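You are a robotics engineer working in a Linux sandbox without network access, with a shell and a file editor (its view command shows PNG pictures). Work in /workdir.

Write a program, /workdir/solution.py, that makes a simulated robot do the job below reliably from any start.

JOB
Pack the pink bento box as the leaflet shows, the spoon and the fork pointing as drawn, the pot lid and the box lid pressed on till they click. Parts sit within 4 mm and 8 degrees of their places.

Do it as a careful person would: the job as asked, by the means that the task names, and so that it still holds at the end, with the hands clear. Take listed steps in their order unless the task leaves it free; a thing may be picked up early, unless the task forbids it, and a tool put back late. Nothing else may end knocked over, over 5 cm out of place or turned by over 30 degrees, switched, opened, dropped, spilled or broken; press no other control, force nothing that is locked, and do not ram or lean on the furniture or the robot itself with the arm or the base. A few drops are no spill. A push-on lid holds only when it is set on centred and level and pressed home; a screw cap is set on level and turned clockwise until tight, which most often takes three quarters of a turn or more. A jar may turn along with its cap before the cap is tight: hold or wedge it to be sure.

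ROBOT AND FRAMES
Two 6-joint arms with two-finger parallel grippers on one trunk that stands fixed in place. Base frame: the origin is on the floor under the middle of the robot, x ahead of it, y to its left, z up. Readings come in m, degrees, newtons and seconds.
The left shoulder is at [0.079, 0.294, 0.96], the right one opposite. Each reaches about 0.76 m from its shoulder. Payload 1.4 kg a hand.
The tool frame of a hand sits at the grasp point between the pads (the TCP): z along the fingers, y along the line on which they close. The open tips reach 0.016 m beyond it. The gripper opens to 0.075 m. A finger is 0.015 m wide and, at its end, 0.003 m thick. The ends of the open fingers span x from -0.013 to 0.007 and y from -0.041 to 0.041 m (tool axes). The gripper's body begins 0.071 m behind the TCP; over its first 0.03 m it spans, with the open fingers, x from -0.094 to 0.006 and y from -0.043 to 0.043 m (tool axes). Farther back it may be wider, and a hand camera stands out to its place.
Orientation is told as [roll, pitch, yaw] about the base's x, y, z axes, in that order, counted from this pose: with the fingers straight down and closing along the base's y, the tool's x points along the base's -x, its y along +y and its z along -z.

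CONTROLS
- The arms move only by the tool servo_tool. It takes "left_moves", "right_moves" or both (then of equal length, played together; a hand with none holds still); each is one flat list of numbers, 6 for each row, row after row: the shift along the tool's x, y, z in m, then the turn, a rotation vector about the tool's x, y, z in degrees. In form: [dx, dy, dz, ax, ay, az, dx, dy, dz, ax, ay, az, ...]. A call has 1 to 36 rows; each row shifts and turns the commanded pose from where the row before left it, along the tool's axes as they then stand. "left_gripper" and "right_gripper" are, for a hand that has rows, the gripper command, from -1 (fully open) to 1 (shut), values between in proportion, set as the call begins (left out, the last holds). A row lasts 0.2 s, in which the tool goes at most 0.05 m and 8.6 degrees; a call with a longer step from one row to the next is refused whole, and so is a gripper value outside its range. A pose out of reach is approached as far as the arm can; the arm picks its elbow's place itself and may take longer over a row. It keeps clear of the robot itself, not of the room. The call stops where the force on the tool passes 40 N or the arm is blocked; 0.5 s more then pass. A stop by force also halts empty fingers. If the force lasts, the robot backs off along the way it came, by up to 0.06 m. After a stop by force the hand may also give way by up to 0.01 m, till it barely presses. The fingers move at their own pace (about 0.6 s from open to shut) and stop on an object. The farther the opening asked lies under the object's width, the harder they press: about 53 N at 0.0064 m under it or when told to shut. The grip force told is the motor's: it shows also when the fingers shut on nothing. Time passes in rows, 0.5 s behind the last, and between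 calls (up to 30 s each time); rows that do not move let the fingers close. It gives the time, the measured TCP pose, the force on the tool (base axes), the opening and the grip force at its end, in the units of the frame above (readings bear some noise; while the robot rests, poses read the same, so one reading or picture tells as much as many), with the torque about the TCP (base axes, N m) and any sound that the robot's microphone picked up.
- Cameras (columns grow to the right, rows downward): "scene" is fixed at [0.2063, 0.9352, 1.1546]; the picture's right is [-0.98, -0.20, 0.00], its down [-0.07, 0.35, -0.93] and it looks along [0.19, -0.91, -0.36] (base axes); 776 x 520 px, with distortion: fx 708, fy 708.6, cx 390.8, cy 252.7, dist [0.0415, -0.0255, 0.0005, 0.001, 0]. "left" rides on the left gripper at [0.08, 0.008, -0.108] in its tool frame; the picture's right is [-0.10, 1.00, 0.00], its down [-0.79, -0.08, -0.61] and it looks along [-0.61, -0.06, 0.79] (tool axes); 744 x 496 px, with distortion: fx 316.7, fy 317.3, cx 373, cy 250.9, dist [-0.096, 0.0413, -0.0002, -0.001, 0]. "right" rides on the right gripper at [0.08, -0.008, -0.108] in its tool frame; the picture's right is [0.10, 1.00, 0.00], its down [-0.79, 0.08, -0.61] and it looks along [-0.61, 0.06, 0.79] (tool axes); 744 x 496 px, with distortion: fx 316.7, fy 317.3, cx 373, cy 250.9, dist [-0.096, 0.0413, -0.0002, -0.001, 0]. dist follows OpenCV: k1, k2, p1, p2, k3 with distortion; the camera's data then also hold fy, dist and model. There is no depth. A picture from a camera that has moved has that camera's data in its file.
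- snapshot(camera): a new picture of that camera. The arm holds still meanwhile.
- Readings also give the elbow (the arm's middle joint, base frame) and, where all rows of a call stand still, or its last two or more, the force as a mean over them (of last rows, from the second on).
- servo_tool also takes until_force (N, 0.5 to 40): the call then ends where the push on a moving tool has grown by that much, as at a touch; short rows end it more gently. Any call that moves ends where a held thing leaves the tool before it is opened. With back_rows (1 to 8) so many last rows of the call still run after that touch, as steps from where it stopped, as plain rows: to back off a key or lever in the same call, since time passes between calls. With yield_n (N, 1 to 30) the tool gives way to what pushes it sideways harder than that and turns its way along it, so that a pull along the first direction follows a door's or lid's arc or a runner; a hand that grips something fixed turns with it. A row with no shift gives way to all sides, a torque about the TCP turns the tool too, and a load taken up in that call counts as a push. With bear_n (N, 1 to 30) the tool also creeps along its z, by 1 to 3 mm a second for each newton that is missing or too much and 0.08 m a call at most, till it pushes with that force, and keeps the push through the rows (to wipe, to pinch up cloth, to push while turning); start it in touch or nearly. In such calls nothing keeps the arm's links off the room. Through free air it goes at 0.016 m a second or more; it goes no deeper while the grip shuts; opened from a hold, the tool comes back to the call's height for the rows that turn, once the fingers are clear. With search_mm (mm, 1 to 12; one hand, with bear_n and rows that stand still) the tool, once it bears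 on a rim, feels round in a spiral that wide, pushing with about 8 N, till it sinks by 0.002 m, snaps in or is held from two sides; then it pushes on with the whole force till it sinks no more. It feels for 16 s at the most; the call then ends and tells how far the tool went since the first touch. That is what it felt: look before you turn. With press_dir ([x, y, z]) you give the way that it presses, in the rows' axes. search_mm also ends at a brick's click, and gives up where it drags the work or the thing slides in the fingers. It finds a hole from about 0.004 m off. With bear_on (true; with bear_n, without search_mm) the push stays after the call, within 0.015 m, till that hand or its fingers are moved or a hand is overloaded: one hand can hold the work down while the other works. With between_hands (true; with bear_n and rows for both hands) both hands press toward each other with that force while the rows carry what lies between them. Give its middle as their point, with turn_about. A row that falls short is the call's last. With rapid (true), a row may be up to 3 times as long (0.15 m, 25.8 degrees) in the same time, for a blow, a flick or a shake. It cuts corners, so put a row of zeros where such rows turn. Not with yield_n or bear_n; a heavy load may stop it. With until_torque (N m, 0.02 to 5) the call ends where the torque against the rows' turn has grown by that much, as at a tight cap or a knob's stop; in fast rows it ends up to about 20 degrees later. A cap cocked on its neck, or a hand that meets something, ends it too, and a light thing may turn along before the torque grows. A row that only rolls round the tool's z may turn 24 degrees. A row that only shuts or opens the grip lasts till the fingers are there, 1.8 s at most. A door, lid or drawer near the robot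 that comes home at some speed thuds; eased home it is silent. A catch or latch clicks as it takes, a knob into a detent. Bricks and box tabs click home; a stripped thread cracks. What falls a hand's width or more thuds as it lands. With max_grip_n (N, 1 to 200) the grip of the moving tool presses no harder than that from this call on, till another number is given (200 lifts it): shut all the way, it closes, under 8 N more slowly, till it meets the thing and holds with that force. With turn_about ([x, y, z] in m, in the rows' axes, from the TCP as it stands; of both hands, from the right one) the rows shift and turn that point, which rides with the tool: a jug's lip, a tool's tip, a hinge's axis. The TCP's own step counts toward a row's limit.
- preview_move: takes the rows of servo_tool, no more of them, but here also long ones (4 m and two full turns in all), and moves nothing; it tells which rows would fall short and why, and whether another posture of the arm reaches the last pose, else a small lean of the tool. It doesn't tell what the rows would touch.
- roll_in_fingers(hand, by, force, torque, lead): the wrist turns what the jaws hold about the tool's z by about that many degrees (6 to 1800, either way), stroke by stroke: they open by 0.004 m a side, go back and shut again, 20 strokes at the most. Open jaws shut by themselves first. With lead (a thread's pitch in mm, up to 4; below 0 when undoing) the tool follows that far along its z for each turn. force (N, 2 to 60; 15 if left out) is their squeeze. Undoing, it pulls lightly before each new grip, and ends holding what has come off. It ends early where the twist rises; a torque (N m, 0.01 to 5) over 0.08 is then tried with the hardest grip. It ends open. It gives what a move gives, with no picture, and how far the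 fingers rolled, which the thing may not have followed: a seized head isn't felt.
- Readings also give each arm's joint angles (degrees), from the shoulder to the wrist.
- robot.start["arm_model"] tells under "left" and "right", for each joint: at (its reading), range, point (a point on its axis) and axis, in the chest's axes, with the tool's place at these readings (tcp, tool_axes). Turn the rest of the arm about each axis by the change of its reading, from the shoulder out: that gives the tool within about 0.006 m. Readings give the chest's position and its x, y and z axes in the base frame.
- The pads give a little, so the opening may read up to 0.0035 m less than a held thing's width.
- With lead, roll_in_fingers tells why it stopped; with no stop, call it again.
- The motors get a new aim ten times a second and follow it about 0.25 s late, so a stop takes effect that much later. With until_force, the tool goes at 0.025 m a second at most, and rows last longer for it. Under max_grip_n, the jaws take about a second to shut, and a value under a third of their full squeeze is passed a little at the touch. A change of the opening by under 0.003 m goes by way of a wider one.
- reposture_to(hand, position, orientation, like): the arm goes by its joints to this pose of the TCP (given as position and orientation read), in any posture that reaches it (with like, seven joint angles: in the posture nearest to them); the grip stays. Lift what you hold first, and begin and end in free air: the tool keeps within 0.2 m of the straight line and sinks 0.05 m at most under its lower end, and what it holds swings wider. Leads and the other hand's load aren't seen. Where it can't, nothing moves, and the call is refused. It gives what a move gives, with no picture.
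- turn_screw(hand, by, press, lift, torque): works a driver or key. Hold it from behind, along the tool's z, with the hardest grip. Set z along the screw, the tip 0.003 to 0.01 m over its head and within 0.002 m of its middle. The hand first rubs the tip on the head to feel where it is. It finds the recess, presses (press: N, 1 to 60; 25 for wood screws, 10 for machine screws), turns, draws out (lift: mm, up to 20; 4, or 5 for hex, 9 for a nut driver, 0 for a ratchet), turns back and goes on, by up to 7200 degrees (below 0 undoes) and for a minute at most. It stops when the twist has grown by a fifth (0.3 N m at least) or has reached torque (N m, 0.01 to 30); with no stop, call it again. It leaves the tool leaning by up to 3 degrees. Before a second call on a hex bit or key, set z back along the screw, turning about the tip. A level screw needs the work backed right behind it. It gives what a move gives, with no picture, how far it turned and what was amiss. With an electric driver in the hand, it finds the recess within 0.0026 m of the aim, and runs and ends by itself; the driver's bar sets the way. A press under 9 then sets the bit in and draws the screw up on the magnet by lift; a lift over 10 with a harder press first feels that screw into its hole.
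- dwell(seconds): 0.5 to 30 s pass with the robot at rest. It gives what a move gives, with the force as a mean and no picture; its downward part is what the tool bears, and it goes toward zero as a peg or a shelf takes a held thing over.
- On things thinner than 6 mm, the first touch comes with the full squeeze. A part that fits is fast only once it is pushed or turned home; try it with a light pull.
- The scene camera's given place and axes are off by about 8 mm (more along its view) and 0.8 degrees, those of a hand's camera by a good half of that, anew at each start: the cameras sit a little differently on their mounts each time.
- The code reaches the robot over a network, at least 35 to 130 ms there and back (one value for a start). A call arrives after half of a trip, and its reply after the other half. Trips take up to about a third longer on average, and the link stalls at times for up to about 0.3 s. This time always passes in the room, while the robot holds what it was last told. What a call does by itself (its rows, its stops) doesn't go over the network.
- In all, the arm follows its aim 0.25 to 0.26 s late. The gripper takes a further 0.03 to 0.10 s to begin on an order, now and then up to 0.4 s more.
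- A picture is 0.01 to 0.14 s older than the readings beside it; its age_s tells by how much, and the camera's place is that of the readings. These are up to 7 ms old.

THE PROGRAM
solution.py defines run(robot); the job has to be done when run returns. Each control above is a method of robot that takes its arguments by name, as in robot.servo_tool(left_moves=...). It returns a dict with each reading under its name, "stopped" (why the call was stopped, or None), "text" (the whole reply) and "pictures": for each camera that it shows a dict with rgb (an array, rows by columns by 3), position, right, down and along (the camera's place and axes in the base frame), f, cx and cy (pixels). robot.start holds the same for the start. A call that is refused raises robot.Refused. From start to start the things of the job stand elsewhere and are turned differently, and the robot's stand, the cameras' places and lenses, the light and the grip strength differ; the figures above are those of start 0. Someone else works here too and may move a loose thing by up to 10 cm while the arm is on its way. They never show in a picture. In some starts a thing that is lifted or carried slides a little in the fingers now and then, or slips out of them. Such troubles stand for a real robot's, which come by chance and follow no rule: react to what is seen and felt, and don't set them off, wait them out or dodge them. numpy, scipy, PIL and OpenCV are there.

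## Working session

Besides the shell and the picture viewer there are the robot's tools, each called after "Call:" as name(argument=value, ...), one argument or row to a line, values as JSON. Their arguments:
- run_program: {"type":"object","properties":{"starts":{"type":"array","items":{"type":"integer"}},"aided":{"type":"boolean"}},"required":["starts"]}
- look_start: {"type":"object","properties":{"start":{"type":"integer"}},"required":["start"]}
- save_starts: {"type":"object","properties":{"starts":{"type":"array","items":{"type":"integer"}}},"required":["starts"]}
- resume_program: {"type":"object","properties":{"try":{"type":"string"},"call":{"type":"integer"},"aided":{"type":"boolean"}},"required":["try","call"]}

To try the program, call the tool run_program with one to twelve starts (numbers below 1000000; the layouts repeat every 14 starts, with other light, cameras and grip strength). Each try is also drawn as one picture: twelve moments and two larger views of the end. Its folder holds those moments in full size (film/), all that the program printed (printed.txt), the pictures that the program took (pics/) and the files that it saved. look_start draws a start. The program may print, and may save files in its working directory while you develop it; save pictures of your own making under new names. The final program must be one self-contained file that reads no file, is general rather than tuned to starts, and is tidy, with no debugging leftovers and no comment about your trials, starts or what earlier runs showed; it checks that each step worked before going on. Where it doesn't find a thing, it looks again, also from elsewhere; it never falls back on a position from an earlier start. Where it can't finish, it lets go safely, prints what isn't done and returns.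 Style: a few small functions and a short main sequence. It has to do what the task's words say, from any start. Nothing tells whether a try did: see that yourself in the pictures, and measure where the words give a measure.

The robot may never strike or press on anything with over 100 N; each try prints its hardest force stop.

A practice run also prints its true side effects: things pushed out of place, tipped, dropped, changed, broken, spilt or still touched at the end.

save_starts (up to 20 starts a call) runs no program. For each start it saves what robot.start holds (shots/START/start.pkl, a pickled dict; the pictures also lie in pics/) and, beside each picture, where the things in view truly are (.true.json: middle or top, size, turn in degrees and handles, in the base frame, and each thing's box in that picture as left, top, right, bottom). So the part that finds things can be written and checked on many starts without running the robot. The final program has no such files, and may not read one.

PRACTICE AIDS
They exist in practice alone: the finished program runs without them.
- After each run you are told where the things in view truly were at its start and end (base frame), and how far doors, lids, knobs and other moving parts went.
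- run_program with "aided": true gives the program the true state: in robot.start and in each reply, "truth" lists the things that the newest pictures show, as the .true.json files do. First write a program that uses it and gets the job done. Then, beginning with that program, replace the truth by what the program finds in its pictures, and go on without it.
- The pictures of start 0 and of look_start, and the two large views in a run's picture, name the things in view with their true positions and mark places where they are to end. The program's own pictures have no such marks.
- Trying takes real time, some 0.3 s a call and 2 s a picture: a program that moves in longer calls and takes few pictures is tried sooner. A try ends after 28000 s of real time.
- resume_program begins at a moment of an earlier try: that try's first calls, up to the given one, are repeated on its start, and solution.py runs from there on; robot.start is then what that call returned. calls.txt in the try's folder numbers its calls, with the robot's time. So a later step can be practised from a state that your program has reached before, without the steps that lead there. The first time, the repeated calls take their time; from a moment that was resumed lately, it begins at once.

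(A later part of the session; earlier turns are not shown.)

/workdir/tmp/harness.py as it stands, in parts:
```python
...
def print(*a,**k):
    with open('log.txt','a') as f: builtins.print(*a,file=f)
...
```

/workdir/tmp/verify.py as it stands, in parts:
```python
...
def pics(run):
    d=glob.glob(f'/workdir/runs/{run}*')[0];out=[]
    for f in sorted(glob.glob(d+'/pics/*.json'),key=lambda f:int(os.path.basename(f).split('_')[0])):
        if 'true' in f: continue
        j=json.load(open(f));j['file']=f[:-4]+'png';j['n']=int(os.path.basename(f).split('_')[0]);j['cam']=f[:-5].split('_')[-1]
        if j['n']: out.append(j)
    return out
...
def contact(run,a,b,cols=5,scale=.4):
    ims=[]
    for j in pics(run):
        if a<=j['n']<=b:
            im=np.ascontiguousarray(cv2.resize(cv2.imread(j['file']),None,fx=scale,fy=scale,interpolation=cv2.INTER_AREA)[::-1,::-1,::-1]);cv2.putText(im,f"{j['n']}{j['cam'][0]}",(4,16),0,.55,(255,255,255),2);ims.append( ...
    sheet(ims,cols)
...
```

View /workdir/tmp/m0.png

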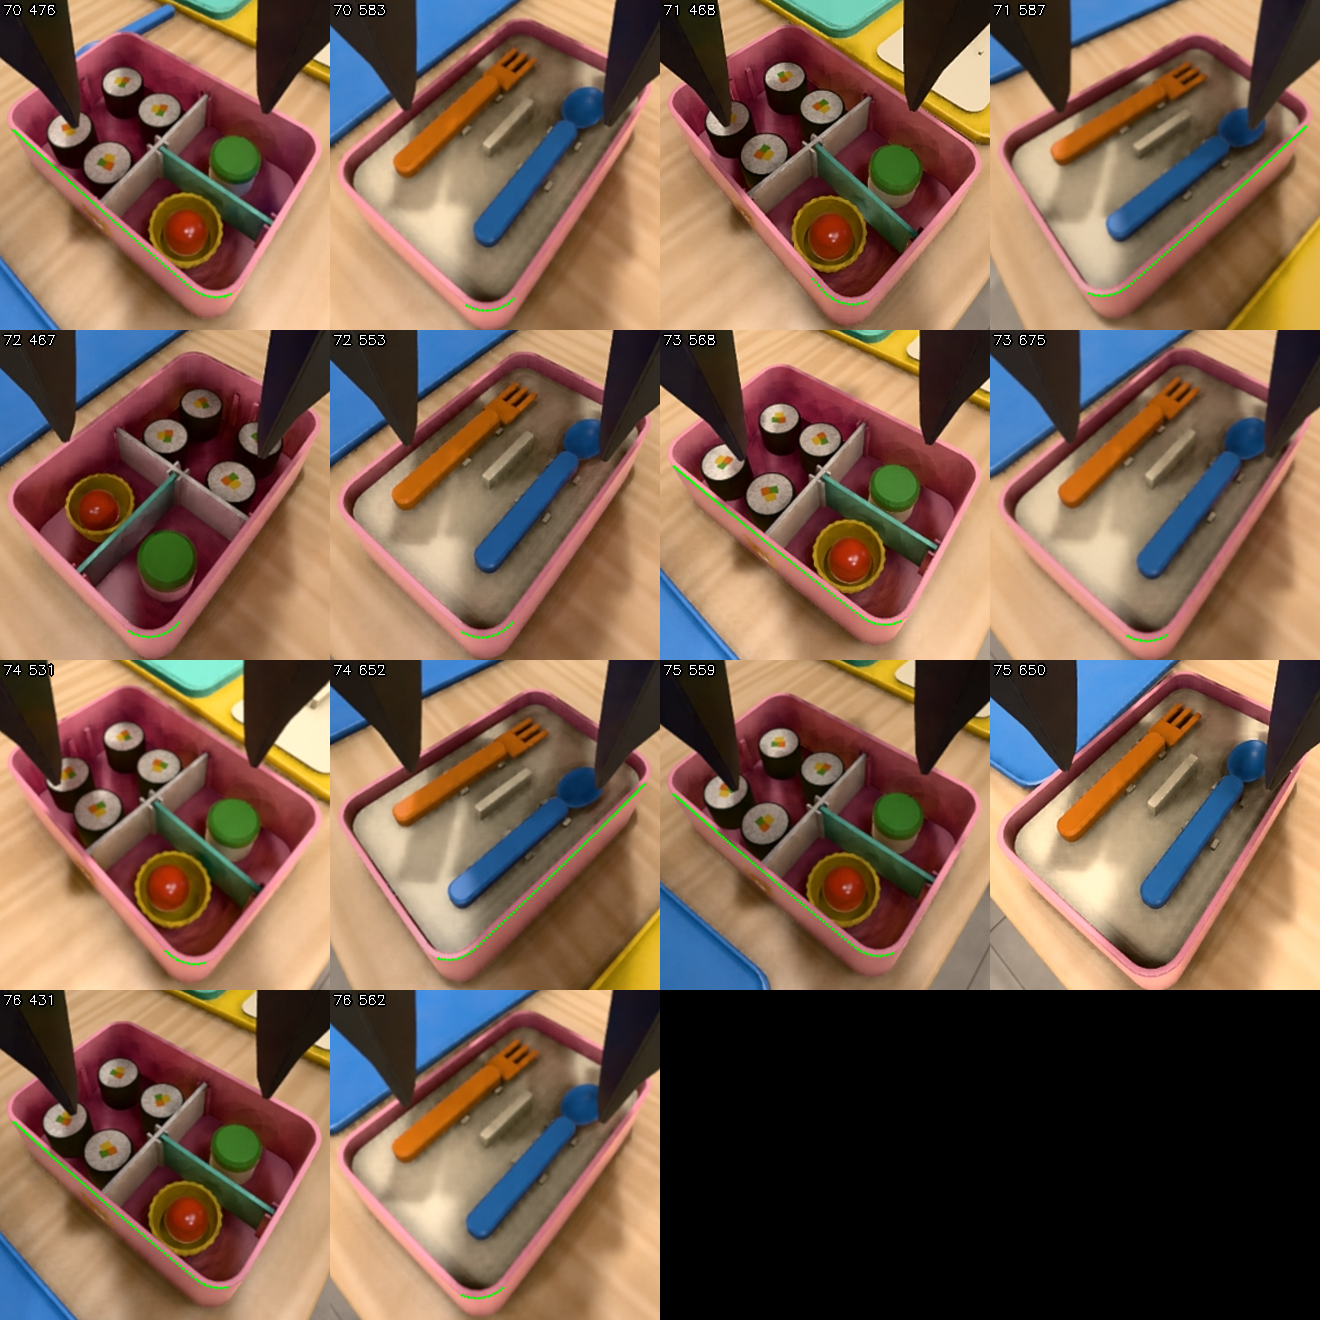

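Call:
run_program(
  starts=[77,78,79,80,81,82,83],
)

```text
start 77: the program ran to its end; ended at 801 s after 537 calls; force stops 0; side effects: none; picture: runs/033_start77/film.png
truly, at the start (base frame, m): pink bento box middle [0.563, -0.043, 0.774], turned 75.0 degrees; long white divider middle [0.432, 0.059, 0.763], turned 56.0 degrees; short teal divider middle [0.586, 0.167, 0.767], turned -90.0 degrees; rice roll middle [0.356, 0.413, 0.759], turned 62.0 degrees; rice roll middle [0.549, 0.165, 0.763], turned -174.0 degrees; rice roll middle [0.479, 0.248, 0.763], turned -78.0 degrees; rice roll middle [0.516, 0.322, 0.763], turned -36.0 degrees; yellow fluted cup middle [0.713, 0.322, 0.756], turned -153.0 degrees; cherry tomato middle [0.428, 0.253, 0.761], turned 104.0 degrees; white sauce pot middle [0.303, 0.291, 0.755], turned -156.0 degrees; cream cutlery deck middle [0.398, -0.267, 0.757], turned -90.0 degrees; blue baby spoon middle [0.344, -0.457, 0.751], turned -176.0 degrees; orange baby fork middle [0.544, -0.393, 0.755], turned -180.0 degrees; green pot lid middle [0.676, 0.237, 0.753], turned -60.0 degrees; teal bento lid middle [0.544, -0.267, 0.762], turned -90.0 degrees; blue tray middle [0.471, 0.235, 0.752], turned -90.0 degrees
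truly, at the end (base frame, m): pink bento box middle [0.39, -0.08, 0.774], turned 180.0 degrees; long white divider middle [0.391, -0.079, 0.767], turned 90.0 degrees; short teal divider middle [0.347, -0.079, 0.767], turned 0.0 degrees; rice roll middle [0.453, -0.053, 0.763], turned -8.0 degrees; rice roll middle [0.411, -0.105, 0.763], turned 175.0 degrees; rice roll middle [0.412, -0.051, 0.763], turned -68.0 degrees; rice roll middle [0.453, -0.107, 0.763], turned -66.0 degrees; yellow fluted cup middle [0.349, -0.051, 0.76], turned 125.0 degrees; cherry tomato middle [0.346, -0.05, 0.764], turned 3.0 degrees; white sauce pot middle [0.347, -0.106, 0.759], turned -67.0 degrees; cream cutlery deck middle [0.39, -0.08, 0.793], turned 180.0 degrees; blue baby spoon middle [0.389, -0.111, 0.795], turned 180.0 degrees; orange baby fork middle [0.39, -0.049, 0.795], turned -180.0 degrees; green pot lid middle [0.347, -0.106, 0.772], turned -121.0 degrees; teal bento lid middle [0.39, -0.08, 0.809], turned -180.0 degrees; yellow tray middle [0.471, -0.295, 0.751], turned -90.0 degrees
Trying again: the box is not where it was.
Trying again: the short divider is not where it was.
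The box is packed and closed.

start 78: the program ran to its end; ended at 978 s after 688 calls; force stops 0; side effects: none; picture: runs/033_start78/film.png
truly, at the start (base frame, m): pink bento box middle [0.372, -0.049, 0.774], turned 90.0 degrees; long white divider middle [0.634, 0.257, 0.763], turned -147.0 degrees; short teal divider middle [0.536, 0.167, 0.767], turned -90.0 degrees; rice roll middle [0.469, 0.144, 0.763], turned 160.0 degrees; rice roll middle [0.52, 0.08, 0.759], turned 78.0 degrees; rice roll middle [0.272, 0.066, 0.759], turned -39.0 degrees; rice roll middle [0.669, 0.352, 0.759], turned -8.0 degrees; yellow fluted cup middle [0.481, 0.448, 0.756], turned -83.0 degrees; cherry tomato middle [0.374, 0.08, 0.757], turned -175.0 degrees; white sauce pot middle [0.402, 0.427, 0.755], turned 144.0 degrees; cream cutlery deck middle [0.348, -0.267, 0.757], turned -90.0 degrees; blue baby spoon middle [0.348, -0.393, 0.755], turned -180.0 degrees; orange baby fork middle [0.246, -0.396, 0.751], turned -81.0 degrees; green pot lid middle [0.231, 0.219, 0.753], turned -125.0 degrees; teal bento lid middle [0.494, -0.267, 0.762], turned -90.0 degrees; blue tray middle [0.421, 0.235, 0.752], turned -90.0 degrees
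truly, at the end (base frame, m): pink bento box middle [0.396, -0.006, 0.774], turned -178.0 degrees; long white divider middle [0.396, -0.007, 0.767], turned 92.0 degrees; short teal divider middle [0.353, -0.008, 0.767], turned 2.0 degrees; rice roll middle [0.459, -0.033, 0.763], turned 153.0 degrees; rice roll middle [0.42, -0.034, 0.763], turned 139.0 degrees; rice roll middle [0.416, 0.022, 0.763], turned 84.0 degrees; rice roll middle [0.457, 0.021, 0.763], turned 23.0 degrees; yellow fluted cup middle [0.35, 0.02, 0.76], turned -107.0 degrees; cherry tomato middle [0.351, 0.021, 0.764], turned 179.0 degrees; white sauce pot middle [0.353, -0.036, 0.759], turned 50.0 degrees; cream cutlery deck middle [0.397, -0.006, 0.793], turned -178.0 degrees; blue baby spoon middle [0.397, -0.035, 0.795], turned -178.0 degrees; orange baby fork middle [0.395, 0.025, 0.795], turned -177.0 degrees; green pot lid middle [0.353, -0.036, 0.772], turned 135.0 degrees; teal bento lid middle [0.396, -0.006, 0.809], turned -177.0 degrees; yellow tray middle [0.421, -0.295, 0.751], turned -90.0 degrees
Trying again: the long divider does not slip in.
Trying again: the pot lid does not click.
Trying again: the pot lid does not click.
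Trying again: the pot lid does not click.
Trying again: the pot lid does not click.
Trying again: the pot lid does not click.
Trying again: the pot lid does not click.
Trying again: the pot lid does not get to its place.
The box is packed and closed.

start 79: the program ran to its end; ended at 853 s after 569 calls; force stops 0; side effects: none; picture: runs/033_start79/film.png
truly, at the start (base frame, m): pink bento box middle [0.537, -0.069, 0.774], turned 16.0 degrees; long white divider middle [0.453, 0.201, 0.767], turned 53.0 degrees; short teal divider middle [0.586, 0.117, 0.767], turned -90.0 degrees; rice roll middle [0.413, 0.389, 0.759], turned 159.0 degrees; rice roll middle [0.719, 0.302, 0.759], turned 15.0 degrees; rice roll middle [0.533, 0.221, 0.763], turned 88.0 degrees; rice roll middle [0.477, 0.109, 0.763], turned -51.0 degrees; yellow fluted cup middle [0.328, -0.141, 0.756], turned 13.0 degrees; cherry tomato middle [0.339, 0.379, 0.757], turned 33.0 degrees; white sauce pot middle [0.473, 0.401, 0.755], turned 159.0 degrees; cream cutlery deck middle [0.407, -0.289, 0.757], turned -93.0 degrees; blue baby spoon middle [0.401, -0.415, 0.755], turned 178.0 degrees; orange baby fork middle [0.547, -0.421, 0.755], turned 178.0 degrees; green pot lid middle [0.358, -0.005, 0.753], turned 117.0 degrees; teal bento lid middle [0.553, -0.295, 0.762], turned -93.0 degrees; blue tray middle [0.471, 0.185, 0.752], turned -90.0 degrees
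truly, at the end (base frame, m): pink bento box middle [0.406, -0.055, 0.774], turned -179.0 degrees; long white divider middle [0.406, -0.055, 0.767], turned -89.0 degrees; short teal divider middle [0.362, -0.056, 0.767], turned 1.0 degrees; rice roll middle [0.469, -0.08, 0.763], turned 66.0 degrees; rice roll middle [0.467, -0.027, 0.763], turned 34.0 degrees; rice roll middle [0.426, -0.03, 0.763], turned 101.0 degrees; rice roll middle [0.429, -0.082, 0.763], turned -63.0 degrees; yellow fluted cup middle [0.36, -0.027, 0.76], turned 45.0 degrees; cherry tomato middle [0.361, -0.028, 0.764], turned -136.0 degrees; white sauce pot middle [0.361, -0.086, 0.759], turned 71.0 degrees; cream cutlery deck middle [0.406, -0.056, 0.793], turned -179.0 degrees; blue baby spoon middle [0.403, -0.085, 0.795], turned -178.0 degrees; orange baby fork middle [0.404, -0.025, 0.795], turned -179.0 degrees; green pot lid middle [0.361, -0.086, 0.772], turned 147.0 degrees; teal bento lid middle [0.406, -0.055, 0.809], turned -178.0 degrees; yellow tray middle [0.479, -0.32, 0.751], turned -93.0 degrees
Trying again: the fork does not slip in.
The box is packed and closed.

start 80: the program ran to its end; ended at 772 s after 526 calls; force stops 0; side effects: none; picture: runs/033_start80/film.png
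truly, at the start (base frame, m): pink bento box middle [0.487, 0.012, 0.774], turned -93.0 degrees; long white divider middle [0.465, 0.261, 0.767], turned -48.0 degrees; short teal divider middle [0.586, 0.217, 0.767], turned -90.0 degrees; rice roll middle [0.348, 0.445, 0.759], turned -116.0 degrees; rice roll middle [0.359, 0.043, 0.759], turned 5.0 degrees; rice roll middle [0.635, 0.453, 0.759], turned -117.0 degrees; rice roll middle [0.526, 0.394, 0.763], turned 128.0 degrees; yellow fluted cup middle [0.301, 0.231, 0.756], turned 40.0 degrees; cherry tomato middle [0.584, 0.11, 0.757], turned -108.0 degrees; white sauce pot middle [0.377, 0.335, 0.759], turned 4.0 degrees; cream cutlery deck middle [0.4, -0.216, 0.757], turned -87.0 degrees; blue baby spoon middle [0.407, -0.342, 0.755], turned -177.0 degrees; orange baby fork middle [0.552, -0.334, 0.755], turned -177.0 degrees; green pot lid middle [0.315, -0.029, 0.753], turned 176.0 degrees; teal bento lid middle [0.546, -0.208, 0.762], turned -87.0 degrees; blue tray middle [0.471, 0.285, 0.752], turned -90.0 degrees
truly, at the end (base frame, m): pink bento box middle [0.402, -0.002, 0.774], turned -180.0 degrees; long white divider middle [0.402, -0.002, 0.767], turned -90.0 degrees; short teal divider middle [0.359, -0.002, 0.767], turned 0.0 degrees; rice roll middle [0.466, -0.029, 0.763], turned -86.0 degrees; rice roll middle [0.424, -0.028, 0.763], turned 114.0 degrees; rice roll middle [0.466, 0.026, 0.763], turned -97.0 degrees; rice roll middle [0.425, 0.027, 0.763], turned 137.0 degrees; yellow fluted cup middle [0.358, 0.027, 0.76], turned -47.0 degrees; cherry tomato middle [0.358, 0.027, 0.764], turned -168.0 degrees; white sauce pot middle [0.357, -0.031, 0.759], turned -127.0 degrees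; cream cutlery deck middle [0.402, -0.002, 0.793], turned -180.0 degrees; blue baby spoon middle [0.401, -0.031, 0.795], turned -179.0 degrees; orange baby fork middle [0.4, 0.028, 0.795], turned -179.0 degrees; green pot lid middle [0.357, -0.031, 0.772], turned -115.0 degrees; teal bento lid middle [0.402, -0.002, 0.809], turned -179.0 degrees; blue tray middle [0.472, 0.285, 0.752], turned -90.0 degrees
The box is packed and closed.

start 81: the program ran to its end; ended at 759 s after 511 calls; force stops 0; side effects: none; picture: runs/033_start81/film.png
truly, at the start (base frame, m): pink bento box middle [0.427, -0.011, 0.774], turned -91.0 degrees; long white divider middle [0.61, 0.256, 0.763], turned -132.0 degrees; short teal divider middle [0.536, 0.167, 0.767], turned -90.0 degrees; rice roll middle [0.249, 0.238, 0.759], turned -2.0 degrees; rice roll middle [0.275, 0.058, 0.759], turned 51.0 degrees; rice roll middle [0.46, 0.339, 0.763], turned -98.0 degrees; rice roll middle [0.504, 0.424, 0.759], turned 96.0 degrees; yellow fluted cup middle [0.282, -0.048, 0.756], turned -89.0 degrees; cherry tomato middle [0.467, 0.244, 0.761], turned -159.0 degrees; white sauce pot middle [0.488, 0.191, 0.759], turned -8.0 degrees; cream cutlery deck middle [0.364, -0.247, 0.757], turned -90.0 degrees; blue baby spoon middle [0.364, -0.373, 0.755], turned -180.0 degrees; orange baby fork middle [0.51, -0.373, 0.755], turned -180.0 degrees; green pot lid middle [0.301, 0.204, 0.757], turned -170.0 degrees; teal bento lid middle [0.51, -0.247, 0.762], turned -90.0 degrees; blue tray middle [0.421, 0.235, 0.752], turned -90.0 degrees
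truly, at the end (base frame, m): pink bento box middle [0.396, -0.004, 0.774], turned 179.0 degrees; long white divider middle [0.396, -0.004, 0.767], turned 89.0 degrees; short teal divider middle [0.352, -0.003, 0.767], turned -1.0 degrees; rice roll middle [0.416, 0.024, 0.763], turned 99.0 degrees; rice roll middle [0.417, -0.032, 0.763], turned -110.0 degrees; rice roll middle [0.456, -0.031, 0.763], turned 166.0 degrees; rice roll middle [0.458, 0.024, 0.763], turned 105.0 degrees; yellow fluted cup middle [0.352, 0.024, 0.76], turned -40.0 degrees; cherry tomato middle [0.351, 0.025, 0.764], turned -154.0 degrees; white sauce pot middle [0.352, -0.033, 0.759], turned -119.0 degrees; cream cutlery deck middle [0.396, -0.003, 0.793], turned 179.0 degrees; blue baby spoon middle [0.395, -0.032, 0.795], turned 179.0 degrees; orange baby fork middle [0.397, 0.026, 0.795], turned 179.0 degrees; green pot lid middle [0.352, -0.033, 0.772], turned 60.0 degrees; teal bento lid middle [0.396, -0.004, 0.809], turned 180.0 degrees; yellow tray middle [0.437, -0.275, 0.751], turned -90.0 degrees
Trying again: the fork does not slip in.
The box is packed and closed.

start 82: the program ran to its end; ended at 789 s after 526 calls; force stops 0; side effects: none; picture: runs/033_start82/film.png
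truly, at the start (base frame, m): pink bento box middle [0.472, -0.02, 0.774], turned -177.0 degrees; long white divider middle [0.679, 0.216, 0.763], turned 158.0 degrees; short teal divider middle [0.571, 0.161, 0.767], turned -91.0 degrees; rice roll middle [0.418, 0.185, 0.763], turned -157.0 degrees; rice roll middle [0.482, 0.136, 0.763], turned 5.0 degrees; rice roll middle [0.555, 0.339, 0.763], turned -173.0 degrees; rice roll middle [0.456, 0.301, 0.763], turned -156.0 degrees; yellow fluted cup middle [0.618, -0.087, 0.756], turned -138.0 degrees; cherry tomato middle [0.494, 0.195, 0.761], turned -122.0 degrees; white sauce pot middle [0.773, 0.288, 0.755], turned -49.0 degrees; cream cutlery deck middle [0.409, -0.243, 0.757], turned -90.0 degrees; blue baby spoon middle [0.408, -0.369, 0.755], turned 180.0 degrees; orange baby fork middle [0.554, -0.37, 0.755], turned 180.0 degrees; green pot lid middle [0.36, 0.311, 0.757], turned 13.0 degrees; teal bento lid middle [0.555, -0.244, 0.762], turned -90.0 degrees; yellow tray middle [0.482, -0.272, 0.751], turned -90.0 degrees
truly, at the end (base frame, m): pink bento box middle [0.412, -0.007, 0.774], turned -179.0 degrees; long white divider middle [0.412, -0.007, 0.767], turned 91.0 degrees; short teal divider middle [0.37, -0.007, 0.767], turned 1.0 degrees; rice roll middle [0.433, 0.022, 0.763], turned -143.0 degrees; rice roll middle [0.433, -0.033, 0.763], turned -4.0 degrees; rice roll middle [0.475, 0.022, 0.763], turned -115.0 degrees; rice roll middle [0.474, -0.033, 0.763], turned -166.0 degrees; yellow fluted cup middle [0.369, 0.023, 0.76], turned -60.0 degrees; cherry tomato middle [0.368, 0.021, 0.764], turned 169.0 degrees; white sauce pot middle [0.368, -0.036, 0.759], turned -130.0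 degrees; cream cutlery deck middle [0.413, -0.006, 0.793], turned -179.0 degrees; blue baby spoon middle [0.41, -0.036, 0.795], turned -179.0 degrees; orange baby fork middle [0.412, 0.025, 0.795], turned -179.0 degrees; green pot lid middle [0.368, -0.036, 0.772], turned -27.0 degrees; teal bento lid middle [0.412, -0.007, 0.809], turned -179.0 degrees; blue tray middle [0.457, 0.231, 0.752], turned -91.0 degrees
Trying again: the box is not where it was.
The box is packed and closed.

start 83: the program ran to its end; ended at 790 s after 520 calls; force stops 0; side effects: none; picture: runs/033_start83/film.png
truly, at the start (base frame, m): pink bento box middle [0.422, 0.026, 0.774], turned -83.0 degrees; long white divider middle [0.601, 0.452, 0.763], turned 152.0 degrees; short teal divider middle [0.536, 0.217, 0.767], turned -90.0 degrees; rice roll middle [0.387, 0.464, 0.759], turned 159.0 degrees; rice roll middle [0.348, 0.393, 0.763], turned -73.0 degrees; rice roll middle [0.251, 0.196, 0.759], turned -48.0 degrees; rice roll middle [0.473, 0.317, 0.763], turned 8.0 degrees; yellow fluted cup middle [0.288, 0.039, 0.756], turned -121.0 degrees; cherry tomato middle [0.53, 0.064, 0.757], turned -35.0 degrees; white sauce pot middle [0.507, 0.383, 0.759], turned 22.0 degrees; cream cutlery deck middle [0.341, -0.196, 0.757], turned -88.0 degrees; blue baby spoon middle [0.336, -0.387, 0.751], turned 1.0 degrees; orange baby fork middle [0.492, -0.316, 0.755], turned -178.0 degrees; green pot lid middle [0.482, 0.255, 0.757], turned 175.0 degrees; teal bento lid middle [0.487, -0.19, 0.762], turned -88.0 degrees; blue tray middle [0.421, 0.285, 0.752], turned -90.0 degrees
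truly, at the end (base frame, m): pink bento box middle [0.39, 0.012, 0.774], turned 179.0 degrees; cream cutlery deck middle [0.39, 0.011, 0.793], turned 179.0 degrees; blue baby spoon middle [0.39, -0.02, 0.795], turned 179.0 degrees; orange baby fork middle [0.389, 0.04, 0.795], turned 180.0 degrees; teal bento lid middle [0.39, 0.012, 0.809], turned 179.0 degrees; blue tray middle [0.421, 0.285, 0.752], turned -90.0 degrees; yellow tray middle [0.415, -0.221, 0.751], turned -88.0 degrees
The box is packed and closed.
```

```bash
cd /workdir/tmp; export OMP_NUM_THREADS=1 OPENBLAS_NUM_THREADS=1; python - <<'E'
from verify import *
contact('032_start75',330,560,8,.26)
E
```

```text
(no output)
```

```bash
cd /workdir/tmp; export OMP_NUM_THREADS=1 OPENBLAS_NUM_THREADS=1; cat > truth.py <<'E'
import re,sys,numpy as np
PL={'long white divider':[(0,0)],'short teal divider':[(43.3,0)],'rice roll':[(-22.4,27.4),(-22.4,-27.4),(-63.4,27.4),(-63.4,-27.4)],'yellow fluted cup':[(43.3,-28.3)],'cherry tomato':[(43.3,-28.3)],'white sauce pot':[(43.3,28.3)],'green pot lid':[(43.3,28.3)],'cream cutlery deck':[(0,0)],'blue baby spoon':[(0,30)],'orange baby fork':[(0,-30)],'teal bento lid':[(0,0)]}
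for line in open(sys.argv[1]):
    s=line.split()[0];T=[(n.strip(),np.array(eval(p)),float(y)) for n,p,y in re.findall(r'([a-z ]+) middle (\[.*?\]), turned (\S+) degrees',line)]
    _,c,y=T[0];a=np.radians(y);R=np.array([[np.cos(a),np.sin(a)],[-np.sin(a),np.cos(a)]])
    print(s,' '.join(f"{n.split()[-1]} {min(np.linalg.norm(R@(p-c)[:2]*1e3-q) for q in PL[n]):.1f}" for n,p,_ in T if n in PL))
E
cat > t33.txt <<'E'
77 pink bento box middle [0.39, -0.08, 0.774], turned 180.0 degrees; long white divider middle [0.391, -0.079, 0.767], turned 90.0 degrees; short teal divider middle [0.347, -0.079, 0.767], turned 0.0 degrees; rice roll middle [0.453, -0.053, 0.763], turned -8.0 degrees; rice roll middle [0.411, -0.105, 0.763], turned 175.0 degrees; rice roll middle [0.412, -0.051, 0.763], turned -68.0 degrees; rice roll middle [0.453, -0.107, 0.763], turned -66.0 degrees; yellow fluted cup middle [0.349, -0.051, 0.76], turned 125.0 degrees; cherry tomato middle [0.346, -0.05, 0.764], turned 3.0 degrees; white sauce pot middle [0.347, -0.106, 0.759], turned -67.0 degrees; cream cutlery deck middle [0.39, -0.08, 0.793], turned 180.0 degrees; blue baby spoon middle [0.389, -0.111, 0.795], turned 180.0 degrees; orange baby fork middle [0.39, -0.049, 0.795], turned -180.0 degrees; green pot lid middle [0.347, -0.106, 0.772], turned -121.0 degrees; teal bento lid middle [0.39, -0.08, 0.809], turned -180.0 degrees
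78 pink bento box middle [0.396, -0.006, 0.774], turned -178.0 degrees; long white divider middle [0.396, -0.007, 0.767], turned 92.0 degrees; short teal divider middle [0.353, -0.008, 0.767], turned 2.0 degrees; rice roll middle [0.459, -0.033, 0.763], turned 153.0 degrees; rice roll middle [0.42, -0.034, 0.763], turned 139.0 degrees; rice roll middle [0.416, 0.022, 0.763], turned 84.0 degrees; rice roll middle [0.457, 0.021, 0.763], turned 23.0 degrees; yellow fluted cup middle [0.35, 0.02, 0.76], turned -107.0 degrees; cherry tomato middle [0.351, 0.021, 0.764], turned 179.0 degrees; white sauce pot middle [0.353, -0.036, 0.759], turned 50.0 degrees; cream cutlery deck middle [0.397, -0.006, 0.793], turned -178.0 degrees; blue baby spoon middle [0.397, -0.035, 0.795], turned -178.0 degrees; orange baby fork middle [0.395, 0.025, 0.795], turned -177.0 degrees; green pot lid middle [0.353, -0.036, 0.772], turned 135.0 degrees; teal bento lid middle [0.396, -0.006, 0.809], turned -177.0 degrees
79 pink bento box middle [0.406, -0.055, 0.774], turned -179.0 degrees; long white divider middle [0.406, -0.055, 0.767], turned -89.0 degrees; short teal divider middle [0.362, -0.056, 0.767], turned 1.0 degrees; rice roll middle [0.469, -0.08, 0.763], turned 66.0 degrees; rice roll middle [0.467, -0.027, 0.763], turned 34.0 degrees; rice roll middle [0.426, -0.03, 0.763], turned 101.0 degrees; rice roll middle [0.429, -0.082, 0.763], turned -63.0 degrees; yellow fluted cup middle [0.36, -0.027, 0.76], turned 45.0 degrees; cherry tomato middle [0.361, -0.028, 0.764], turned -136.0 degrees; white sauce pot middle [0.361, -0.086, 0.759], turned 71.0 degrees; cream cutlery deck middle [0.406, -0.056, 0.793], turned -179.0 degrees; blue baby spoon middle [0.403, -0.085, 0.795], turned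 -178.0 degrees; orange baby fork middle [0.404, -0.025, 0.795], turned -179.0 degrees; green pot lid middle [0.361, -0.086, 0.772], turned 147.0 degrees; teal bento lid middle [0.406, -0.055, 0.809], turned -178.0 degrees
80 pink bento box middle [0.402, -0.002, 0.774], turned -180.0 degrees; long white divider middle [0.402, -0.002, 0.767], turned -90.0 degrees; short teal divider middle [0.359, -0.002, 0.767], turned 0.0 degrees; rice roll middle [0.466, -0.029, 0.763], turned -86.0 degrees; rice roll middle [0.424, -0.028, 0.763], turned 114.0 degrees; rice roll middle [0.466, 0.026, 0.763], turned -97.0 degrees; rice roll middle [0.425, 0.027, 0.763], turned 137.0 degrees; yellow fluted cup middle [0.358, 0.027, 0.76], turned -47.0 degrees; cherry tomato middle [0.358, 0.027, 0.764], turned -168.0 degrees; white sauce pot middle [0.357, -0.031, 0.759], turned -127.0 degrees; cream cutlery deck middle [0.402, -0.002, 0.793], turned -180.0 degrees; blue baby spoon middle [0.401, -0.031, 0.795], turned -179.0 degrees; orange baby fork middle [0.4, 0.028, 0.795], turned -179.0 degrees; green pot lid middle [0.357, -0.031, 0.772], turned -115.0 degrees; teal bento lid middle [0.402, -0.002, 0.809], turned -179.0 degrees
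81 pink bento box middle [0.396, -0.004, 0.774], turned 179.0 degrees; long white divider middle [0.396, -0.004, 0.767], turned 89.0 degrees; short teal divider middle [0.352, -0.003, 0.767], turned -1.0 degrees; rice roll middle [0.416, 0.024, 0.763], turned 99.0 degrees; rice roll middle [0.417, -0.032, 0.763], turned -110.0 degrees; rice roll middle [0.456, -0.031, 0.763], turned 166.0 degrees; rice roll middle [0.458, 0.024, 0.763], turned 105.0 degrees; yellow fluted cup middle [0.352, 0.024, 0.76], turned -40.0 degrees; cherry tomato middle [0.351, 0.025, 0.764], turned -154.0 degrees; white sauce pot middle [0.352, -0.033, 0.759], turned -119.0 degrees; cream cutlery deck middle [0.396, -0.003, 0.793], turned 179.0 degrees; blue baby spoon middle [0.395, -0.032, 0.795], turned 179.0 degrees; orange baby fork middle [0.397, 0.026, 0.795], turned 179.0 degrees; green pot lid middle [0.352, -0.033, 0.772], turned 60.0 degrees; teal bento lid middle [0.396, -0.004, 0.809], turned 180.0 degrees
82 pink bento box middle [0.412, -0.007, 0.774], turned -179.0 degrees; long white divider middle [0.412, -0.007, 0.767], turned 91.0 degrees; short teal divider middle [0.37, -0.007, 0.767], turned 1.0 degrees; rice roll middle [0.433, 0.022, 0.763], turned -143.0 degrees; rice roll middle [0.433, -0.033, 0.763], turned -4.0 degrees; rice roll middle [0.475, 0.022, 0.763], turned -115.0 degrees; rice roll middle [0.474, -0.033, 0.763], turned -166.0 degrees; yellow fluted cup middle [0.369, 0.023, 0.76], turned -60.0 degrees; cherry tomato middle [0.368, 0.021, 0.764], turned 169.0 degrees; white sauce pot middle [0.368, -0.036, 0.759], turned -130.0 degrees; cream cutlery deck middle [0.413, -0.006, 0.793], turned -179.0 degrees; blue baby spoon middle [0.41, -0.036, 0.795], turned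 -179.0 degrees; orange baby fork middle [0.412, 0.025, 0.795], turned -179.0 degrees; green pot lid middle [0.368, -0.036, 0.772], turned -27.0 degrees; teal bento lid middle [0.412, -0.007, 0.809], turned -179.0 degrees
83 pink bento box middle [0.39, 0.012, 0.774], turned 179.0 degrees; cream cutlery deck middle [0.39, 0.011, 0.793], turned 179.0 degrees; blue baby spoon middle [0.39, -0.02, 0.795], turned 179.0 degrees; orange baby fork middle [0.389, 0.04, 0.795], turned 180.0 degrees; teal bento lid middle [0.39, 0.012, 0.809], turned 179.0 degrees
E
python truth.py t33.txt; python verify.py 033
```

```text
77 divider 1.4 divider 1.0 roll 0.6 roll 2.8 roll 1.6 roll 0.6 cup 2.4 tomato 1.8 pot 2.3 deck 0.0 spoon 1.4 fork 1.0 lid 2.3 lid 0.0
78 divider 1.0 divider 0.6 roll 2.3 roll 1.5 roll 1.4 roll 3.0 cup 1.9 tomato 0.8 pot 0.7 deck 1.0 spoon 1.0 fork 1.0 lid 0.7 lid 0.0
79 divider 0.0 divider 0.7 roll 1.6 roll 2.0 roll 3.4 roll 0.1 cup 2.3 tomato 1.3 pot 2.9 deck 1.0 spoon 3.5 fork 1.5 lid 2.9 lid 0.0
80 divider 0.0 divider 0.3 roll 0.7 roll 1.5 roll 0.8 roll 1.7 cup 1.0 tomato 1.0 pot 1.8 deck 0.0 spoon 1.4 fork 2.0 lid 1.8 lid 0.0
81 divider 0.0 divider 0.7 roll 3.0 roll 0.9 roll 3.3 roll 2.5 cup 1.6 tomato 2.2 pot 1.5 deck 1.0 spoon 2.1 fork 0.5 lid 1.5 lid 0.0
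82 divider 0.0 divider 1.5 roll 1.5 roll 2.1 roll 0.5 roll 1.9 cup 2.6 tomato 0.5 pot 1.2 deck 1.4 spoon 2.7 fork 2.1 lid 1.2 lid 0.0
83 deck 1.0 spoon 2.1 fork 2.5 lid 0.0
033_start77 551: fork 0.6/0° spoon 0.7/0° | 465: roll 1.6 roll 1.3 roll 0.8 roll 1.0 cup 1.9 potlid 1.2 tomato 1.7
033_start78 708: fork 2.6/1° spoon 2.0/0° | 597: roll 0.8 roll 0.8 roll 2.4 roll 2.0 cup 1.2 potlid 1.2 tomato 1.9
033_start79 
033_start80 541: fork 0.5/1° spoon 1.3/0° | 455: roll 1.0 roll 2.0 roll 1.2 roll 1.8 cup 0.2 potlid 2.1 tomato 0.6
033_start81 525: fork 1.8/-0° spoon 2.0/0° | 427: roll 0.6 roll 1.3 roll 2.4 roll 0.7 cup 0.9 potlid 2.2 tomato 1.4
033_start82 540: fork 1.4/-0° spoon 1.5/1° | 455: roll 1.6 roll 1.8 roll 0.9 roll 0.7 cup 1.7 potlid 1.8 tomato 0.6
033_start83 535: fork 1.5/0° spoon 2.2/-0° | 419: roll 1.8 roll 1.7 roll 1.0 roll 1.5 cup 0.9 potlid 0.8 tomato 1.3
```

```bash
cd /workdir; sed -n 1020,1428p solution.py
```

```text
    """Keeps up with the box from close by, where little of it shows; tells whether it is still there."""
    found = refit(scene, view, box, doubt(2, 1.5, 0.5, 1))
    if found.seen > 0.15 and found.score > 0.4:
        box.pose = found.pose
    return found.seen <= 0.15 or found.score > 0.4 or spot(scene, view, box)


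def view_from_above(arm, point, height=0.135):
    arm.other.park()
    heading = np.degrees(np.arctan2(*(point - arm.base)[1::-1]))
    arm.travel(arm.drawn_in(frame(*point[:2], TABLE + height, yaw=heading) @ pointing(-0.04, 0, 0, 0, 5)), opening=OPEN)
    return arm.view()


def holds(way):
    return max(way.width - 6 * MM, 0.3 * way.width) < way.arm.opening < way.width + 1.2 * MM


def pick(scene, thing, way):
    """Grips the thing and gives its pose in the tool's frame. What lies in the box is found by way of the box."""
    arm, grasp, planned = way.arm, way.turn @ way.grasp, thing.pose
    thing.tried.append(planned @ grasp)
    arm.other.park()
    if 'divider' in thing.name and not thing.box:
        sides = [raised(planned @ frame(y=y) @ grasp, HOVER + 0.02) for y in (0.09, -0.09)]
        arm.travel(min(sides, key=lambda tool: norm(tool[:3, 3] - arm.base)), opening=way.opening)
        spot(scene, arm.view(), thing)
        arm.follow(raised(planned @ grasp, HOVER))
    else:
        arm.travel(raised(planned @ grasp, HOVER), opening=way.opening)
    for heights, leeway, close in (((35, 20, 8), 0.02, False), ((3, 0), 0.008, True)):
        view = arm.view()
        if thing.box and close:
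            seen = track(scene, view, thing.box)
        else:
            seen = spot(scene, view, thing.box or thing, 0.27 if close else 0.4)
        if not seen or norm(step_of(inv(planned) @ thing.pose) / [leeway, leeway, 1, 1, 1, 0.3]) > 1:
            raise Trouble(f'the {thing.name} is not where it was')
        planned = thing.pose
        for height in heights:
            if not arm.descend(raised(planned @ grasp, height * MM), touching=close):
                raise Trouble(f'the hand has met something over the {thing.name}')
    slid = step_of(inv(arm.pose) @ planned @ grasp) * [1, 0, 1, 0, 1, 0]
    arm.send([STILL] * 2, 0, max_grip_n=HOLDS[thing.name].force)
    if not holds(way):
        arm.send([STILL] * 2, way.opening)
        raise Trouble(f'the {thing.name} was not gripped')
    thing.rest_in(None)
    return motion(slid) @ inv(way.grasp)


# ---------------------------------------------------------------- carrying

RIM = 0.058
NUDGES = (0, 1.3, -1.3, 2.6, -2.6, 0)  # the mm by which one attempt after the other aims aside
# How a thing may sit off in the fingers, and how many pixels that makes: as gripped, shifted, or turned
SLIDES = [(np.diag(np.r_[np.array([shift, 0.4, shift]) * MM, np.radians([0.4, turn, 0.4])] ** 2), reach)
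          for shift, turn, reach in ((1.2, 1, 6), (5, 1, 24), (5, 10, 24))]


class Carry:
    """A thing on its way to a place, which is given in the frame of the box or else of the base.

    Offsets from the place are in mm and degrees, along and about the axes of that frame.
    """

    def __init__(self, scene, thing, way, place, box=None):
        self.scene, self.thing, self.way, self.arm, self.place, self.box = scene, thing, way, way.arm, place, box
        self.gripped = self.held = None
        self.nudge = 0

    @property
    def goal(self):
        return self.box.pose @ self.place if self.box else self.place

    @property
    def axes(self):
        axes = self.box.pose.copy() if self.box else np.eye(4)
        axes[:3, 3] = self.goal[:3, 3]
        return axes

    @property
    def offset(self):
        step = step_of(inv(self.axes) @ self.arm.pose @ self.held @ inv(self.goal) @ self.axes)
        return np.r_[step[:3] / MM, np.degrees(step[3:])]

    def tool(self, x=0, y=0, z=0, **angles):
        return self.axes @ frame(x * MM, y * MM, z * MM, **angles) @ inv(self.axes) @ self.goal @ inv(self.held)

    def take(self):
        self.gripped = self.held = pick(self.scene, self.thing, self.way)

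    def check(self, done):
        self.thing.pose = self.arm.pose @ self.held
        if not holds(self.way):
            raise Trouble(f'the {self.thing.name} slipped out')
        return done

    def lift(self):
        for height in (0.015, HOVER - 0.015):
            self.check(self.arm.follow(raised(self.arm.pose, height), stride=0.015))

    def go(self, touching=False, push=0, **offset):
        return self.check(self.arm.follow(self.tool(**offset), stride=0.015, touching=touching, push=push))

    def lower(self, *heights, **offset):
        for height in heights:
            self.go(z=height, **offset)
            if self.offset[2] > height + 6:
                raise Blocked(f'the {self.thing.name} has met something')

    def find_in_hand(self, view, margin):
        """A slide is believed if it fits better by the margin. Dividers are seen edge-on and show none."""
        tool, in_pads = self.arm.pose, inv(PADS) @ self.gripped
        edges = [edge._replace(corners=apply(in_pads, edge.corners)) for edge in self.thing.kind.edges]
        others = [self.scene.solids(tool[:3, 3], 0.15, self.thing)]
        best = firm = None
        for prior, reach in SLIDES[:1] if 'divider' in self.thing.name else SLIDES:
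            found = fit(view, edges, tool @ PADS, prior, reach, others)
            firm = firm or found
            if not best or found.score > max(best.score + margin, 0.45):
                best = found
        if best.score > 0.4:
            self.held = inv(tool) @ best.pose @ in_pads
        if best is not firm:
            self.gripped = self.held
        self.thing.pose = tool @ self.held

    def look(self, first=False):
        """Measures how the thing sits in the hand, and where the box is."""
        view = self.arm.view()
        self.find_in_hand(view, 0.12 if first else 0.22)
        if self.box and not (spot if first else track)(self.scene, view, self.box):
            raise Blocked('the box is not where it was')

    def arrive(self, **offset):
        self.lift()
        offset.setdefault('z', (RIM - self.place[2, 3]) / MM + 15 if self.box else 30)
        self.check(self.arm.travel(self.tool(**offset)))
        self.look(first=True)
        return offset['z']

    def release(self):
        self.arm.follow(self.arm.pose, touching=True)
        self.thing.pose, self.held = levelled(self.goal), None
        self.thing.rest_in(self.box)
        self.arm.send([STILL] * 2, self.way.width + HOLDS[self.thing.name].let_go * MM)
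        self.arm.follow(self.arm.pose @ frame(z=-0.02), stride=0.01)
        self.arm.follow(raised(self.arm.pose, HOVER - 0.015))

    def deliver(self, set_down):
        for self.nudge in NUDGES:
            try:
                return set_down(self)
            except Blocked as trouble:
                print(f'Trying again: {trouble}.')
        raise Trouble(f'the {self.thing.name} does not get to its place')

    def give_up(self):
        """Frees the hand; what it still holds is set down where there is room."""
        if self.held is not None and holds(self.way):
            near = self.thing.pose[:3, 3] + 0.12 * unit(self.arm.base - self.thing.pose[:3, 3])
            self.box, self.place = None, free_pose(self.scene, self.thing, [yaw_of(self.thing.pose)], near[:2])
            with suppress(Trouble):
                return self.deliver(lay)
            return self.release()
        self.arm.follow(raised(self.arm.pose, HOVER))


# ---------------------------------------------------------------- setting down

def settle(carry, height=2):
    """Lets go once the thing is right over its place; lifts it a little where it seems to drag."""
    for leeway, lift in ((1, 0), (1.2, 0), (1.3, 4), (1.5, 0), (1.8, 4), (2, 0)):
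        if lift:
            carry.go(z=height + lift)
        carry.go(touching=True, z=height)
        if norm(carry.offset[:2]) < leeway and carry.offset[2] < height + 1.5:
            break
    carry.release()


def lay(carry, aside=0):
    height = carry.arrive(x=aside)
    carry.lower(*np.linspace(height - 5, 25, 3), x=aside)
    carry.look()
    carry.lower(19, x=aside / 2)
    carry.lower(13, 8)
    settle(carry)


def lay_roll(carry):
    """On the way down it keeps away from the wall or divider beside its place."""
    lay(carry, 3 if carry.place[0, 3] < -0.043 else -3)


def lay_in_cup(carry):
    carry.place[:2, 3] = (carry.place + carry.scene.named('cup')[0].place)[:2, 3] / 2
    lay(carry)


def slot(carry, across, height, guided=True):
    """Feels a thing in between ribs or pegs of this height.

    Across them lies the box's x (0) or y (1). Lengthwise, the walls may guide it.
    """
    def aim(sideways):
        return dict(zip('xy', np.where(np.arange(2) == across, sideways, carry.offset[:2] * guided)))

    carry.go(z=height + 11, **aim(0))
    carry.look()
    line = aim(carry.nudge)
    carry.lower(height + 7, height + 4, **line)
    for z in np.arange(height - 8, -3, -10):
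        carry.go(touching=True, z=z, **line)
        if carry.offset[2] > z + 6:
            break
        line = aim(carry.offset[across])
    carry.look()
    if carry.offset[2] > height / 2.6 + 1 or abs(carry.offset[across]) > 3.5:
        raise Blocked(f'the {carry.thing.name} does not slip in')
    carry.go(touching=True, z=-3, **aim(carry.offset[across]))
    carry.release()


def slot_long(carry):
    """It goes in askew, so that the walls centre it as it is turned straight."""
    height = carry.arrive(yaw=28)
    carry.lower(height - 5, height - 11, 46, yaw=28)
    carry.go(touching=True, z=45, yaw=12)
    carry.go(touching=True, z=45)
    slot(carry, 0, 35)


def slot_short(carry):
    """It is first brought against the end wall."""
    height = carry.arrive(x=-9)
    carry.lower(height - 5, height - 11, 46, x=-9)
    carry.go(touching=True, z=46, x=-1)
    carry.go(touching=True, z=46, x=4.5)
    slot(carry, 1, 35)


def lay_cutlery(carry):
    height = carry.arrive()
    carry.go(z=height - 6)
    slot(carry, 1, 5.5, guided=False)


def clicked(arm):
    return any(sound in arm.state['text'] for sound in ('click', 'snap'))


def press_home(carry, forces):
    for force in forces:
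        carry.go(push=force, **dict(zip('xyz', carry.offset)))
        if clicked(carry.arm):
            return True
    return False


def cap_pot(carry):
    """Presses the lid on where the pot stands, then brings both to their place."""
    pot = carry.scene.named('pot')[0]
    carry.place[:2, 3] = pot.place[:2, 3]
    height = carry.arrive()
    carry.lower(height - 5, 25)
    carry.look()
    aim = dict(zip('xy', 1.5 * carry.nudge * unit((inv(carry.axes) @ carry.arm.pose)[:2, 0])))
    carry.lower(18, 13, 8, **aim)
    carry.go(touching=True, z=0, **aim)
    if not press_home(carry, (5, 9, 14)):
        raise Blocked('the pot lid does not click')
    carry.place[:2, 3] = carry.scene.packed[pot][:2, 3]
    settle(carry, carry.offset[2] + 2)


def hook_in(carry, height, side):
    """Brings one corner in first, from inside (1) or outside (-1) the wall, and lays the rest level against it."""
    x, y = np.sign(apply(inv(carry.axes), carry.arm.base)[:2])

    def stage(z, shift, tilt, touching=True):
        carry.go(touching, x=x * side * shift, y=y * side * shift, z=z, roll=-y * 7 * tilt, pitch=x * 5 * tilt)

    stage(height + 25, -3.5, 1, False)
    stage(height + 17, -3.5, 1, False)
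    stage(height + 4, -3.5, 1)
    stage(height + 3, 3, 1)
    stage(height - 3, 4.5, 0.5)
    stage(height - 9, 6, 0)


def arrive_beside(carry, height):
    """A wide thing hides the box from above, so the box is looked at from beside it."""
    carry.arrive(y=125 * np.sign(apply(inv(carry.axes), carry.arm.base)[1]), z=height)
    carry.go(z=height)
    carry.look()


def nest_deck(carry):
    arrive_beside(carry, 49)
    hook_in(carry, 18, 1)
    carry.go(touching=True, z=-3, **dict(zip('xy', carry.offset)))
    if carry.offset[2] > 7:
        raise Blocked('the deck does not go in')
    carry.release()


def close_box(carry):
    arrive_beside(carry, 40)
    hook_in(carry, 9, -1)
    if not press_home(carry, (5, 12, 20, 28)):
        raise Blocked('the lid does not click')
    carry.release()


# ---------------------------------------------------------------- the job

# The place in the box as the leaflet shows it, and from how high above it the thing is let go
Step = namedtuple('Step', 'name x y z yaw set_down drop', defaults=(0,))
STEPS = [
    Step('long divider', 0, 0, 4, 90, slot_long),
    Step('short divider', 43.3, 0, 4, 0, slot_short),
    *[Step('roll', x, y, 4, 0, lay_roll) for x, y in product((-22.4, -63.4), (27.4, -27.4))],
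    Step('pot', 43.3, 28.3, 4, 0, lay),
    Step('cup', 43.3, -28.3, 4, 0, lay),
    Step('pot lid', 43.3, 28.3, 18, 0, cap_pot),
    Step('tomato', 43.3, -28.3, 7, 0, lay_in_cup, drop=13),  # the fingers would jam in the cup
    Step('deck', 0, 0, 40, 0, nest_deck),
    Step('fork', 0, -30, 43.5, 0, lay_cutlery),
    Step('spoon', 0, 30, 43.5, 0, lay_cutlery),
    Step('lid', 0, 0, 49, 0, close_box),
]
STATION = (0.4, 0.0)
# Nothing guides these things to their places; they are shifted if they miss them by more mm than this
LOOSE = {'roll': 3, 'pot': 5, 'cup': 2.3, 'pot lid': 3, 'tomato': np.inf, 'fork': 3, 'spoon': 3}


def place_of(step):
    return frame(step.x * MM, step.y * MM, step.z * MM, yaw=step.yaw)


def survey(scene):
    shots = scene.tour(SURVEY)
    for arm in scene.arms:
        calibrate_camera(arm, [shot for shot in shots if shot.arm is arm])
    calibrate_arms(scene.arms, shots)
    views = scene.take_stock(shots)
    if any(map(scene.missing, SEARCH_ORDER)):
        views += scene.take_stock(scene.tour(SECOND_SURVEY))
    if any(map(scene.missing, HOLDS)):
        raise Trouble('not found: ' + ', '.join(filter(scene.missing, HOLDS)))
    scene.orient_box(views)


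def search(scene, thing):
    """Looks for a thing round about where it was last seen, then all over the table."""
    point = thing.pose[:3, 3]
    scene.let_rest(thing)
    for height, arm in product((0.135, 0.22), sorted(scene.arms, key=lambda arm: norm(arm.base - point))):
        if norm((arm.base - point)[:2]) < 0.75 and spot(scene, view_from_above(arm, point, height), thing):
            return scene.let_rest(thing)
    scene.things.remove(thing)
    scene.take_stock(scene.tour(SECOND_SURVEY + SURVEY[:3]))
    if scene.missing(thing.name):
        raise Trouble(f'the {thing.name} is nowhere to be seen')
    found = scene.named(thing.name)[-1]
    thing.pose = like(found.pose, thing.pose, thing.kind.period)
    scene.things[scene.things.index(found)] = thing
    scene.let_rest(thing)


def bring(scene, thing, place, set_down, box=None):
    """Brings a thing to a place, by way of a stop where one grip will not do for both."""
    for _ in range(8):
        move, stop = plan(scene, thing, *((box.pose @ place, 'place') if box else (place, 'stop')))
        if move.cost == np.inf:
            raise Trouble(f'the {thing.name} is out of reach')
        direct = stop is None
        carry = Carry(scene, thing, move.pick, (place if direct else stop) @ move.place.turn, box if direct else None)
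        try:
            carry.take()
            if direct:
                return carry.deliver(set_down)
            carry.deliver(lay)
        except Trouble as trouble:
            print(f'Trying again: {trouble}.')
            carry.give_up()
            if box and carry.gripped is not None:
                search(scene, box)
                inspect(scene, scene.busy, scene.packed)
            search(scene, thing)
    raise Trouble(f'the {thing.name} could not be brought to its place')


def station_box(scene):
    """Sets the box lengthwise before the robot, where both arms are steady; small things there go aside."""
    box = scene.box
    small = [thing for thing in scene.things if thing.name in LOOSE]
    station = Thing('box', free_pose(scene, box, [180, 165, 195], STATION, small))
    for thing in small:
        if gap(np.array([block(176, 116, 18, -9, 58)]) @ inv(station.pose), thing.corners()).min() < 0.02:
            scene.things.append(station)
            aside = free_pose(scene, thing, [yaw_of(thing.pose)], (0.42, -0.25 if thing.kind.period else 0.25))
            scene.things.remove(station)
            bring(scene, thing, aside, lay)
    bring(scene, box, station.pose, lay)
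```

```bash
cd /workdir/tmp; export OMP_NUM_THREADS=1 OPENBLAS_NUM_THREADS=1; python - <<'E'
from verify import *
js=pics('033_start78');print([(j['n'],j['cam'][0]) for j in js if j['n']>380])
contact('033_start78',425,600,8,.26)
E
sed -n 420,440p ../runs/033_start78/calls.txt
```

```text
[(381, 'l'), (384, 'l'), (388, 'l'), (395, 'l'), (399, 'l'), (417, 'l'), (421, 'l'), (428, 'l'), (431, 'l'), (443, 'l'), (446, 'l'), (458, 'l'), (461, 'l'), (472, 'l'), (475, 'l'), (487, 'l'), (490, 'l'), (501, 'l'), (504, 'l'), (516, 'l'), (520, 'l'), (531, 'r'), (533, 'r'), (536, 'l'), (540, 'r'), (544, 'r'), (551, 'r'), (554, 'r'), (568, 'r'), (571, 'l'), (575, 'l'), (582, 'l'), (586, 'l'), (597, 'l'), (600, 'r'), (604, 'r'), (611, 'r'), (613, 'r'), (627, 'r'), (629, 'r'), (633, 'r'), (640, 'r'), (644, 'r'), (655, 'r'), (659, 'r'), (666, 'r'), (669, 'r'), (673, 'r'), (680, 'r'), (682, 'r'), (686, 'r'), (694, 'r'), (697, 'r'), (701, 'r'), (708, 'r'), (710, 'r'), (714, 'r'), (721, 'r'), (723, 'r'), (739, 'r')]
420 596.1 s servo_tool
421 597.1 s servo_tool
422 598.0 s servo_tool
423 599.2 s servo_tool
424 600.8 s servo_tool
425 603.0 s servo_tool
426 605.2 s servo_tool
427 606.8 s servo_tool
428 608.1 s servo_tool
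429 608.2 s snapshot
430 609.5 s servo_tool
431 610.7 s servo_tool
432 610.7 s snapshot
433 612.1 s servo_tool
434 613.0 s servo_tool
435 614.0 s servo_tool
436 614.9 s servo_tool
437 616.1 s servo_tool
438 617.7 s servo_tool
439 619.9 s servo_tool
440 622.0 s servo_tool
```

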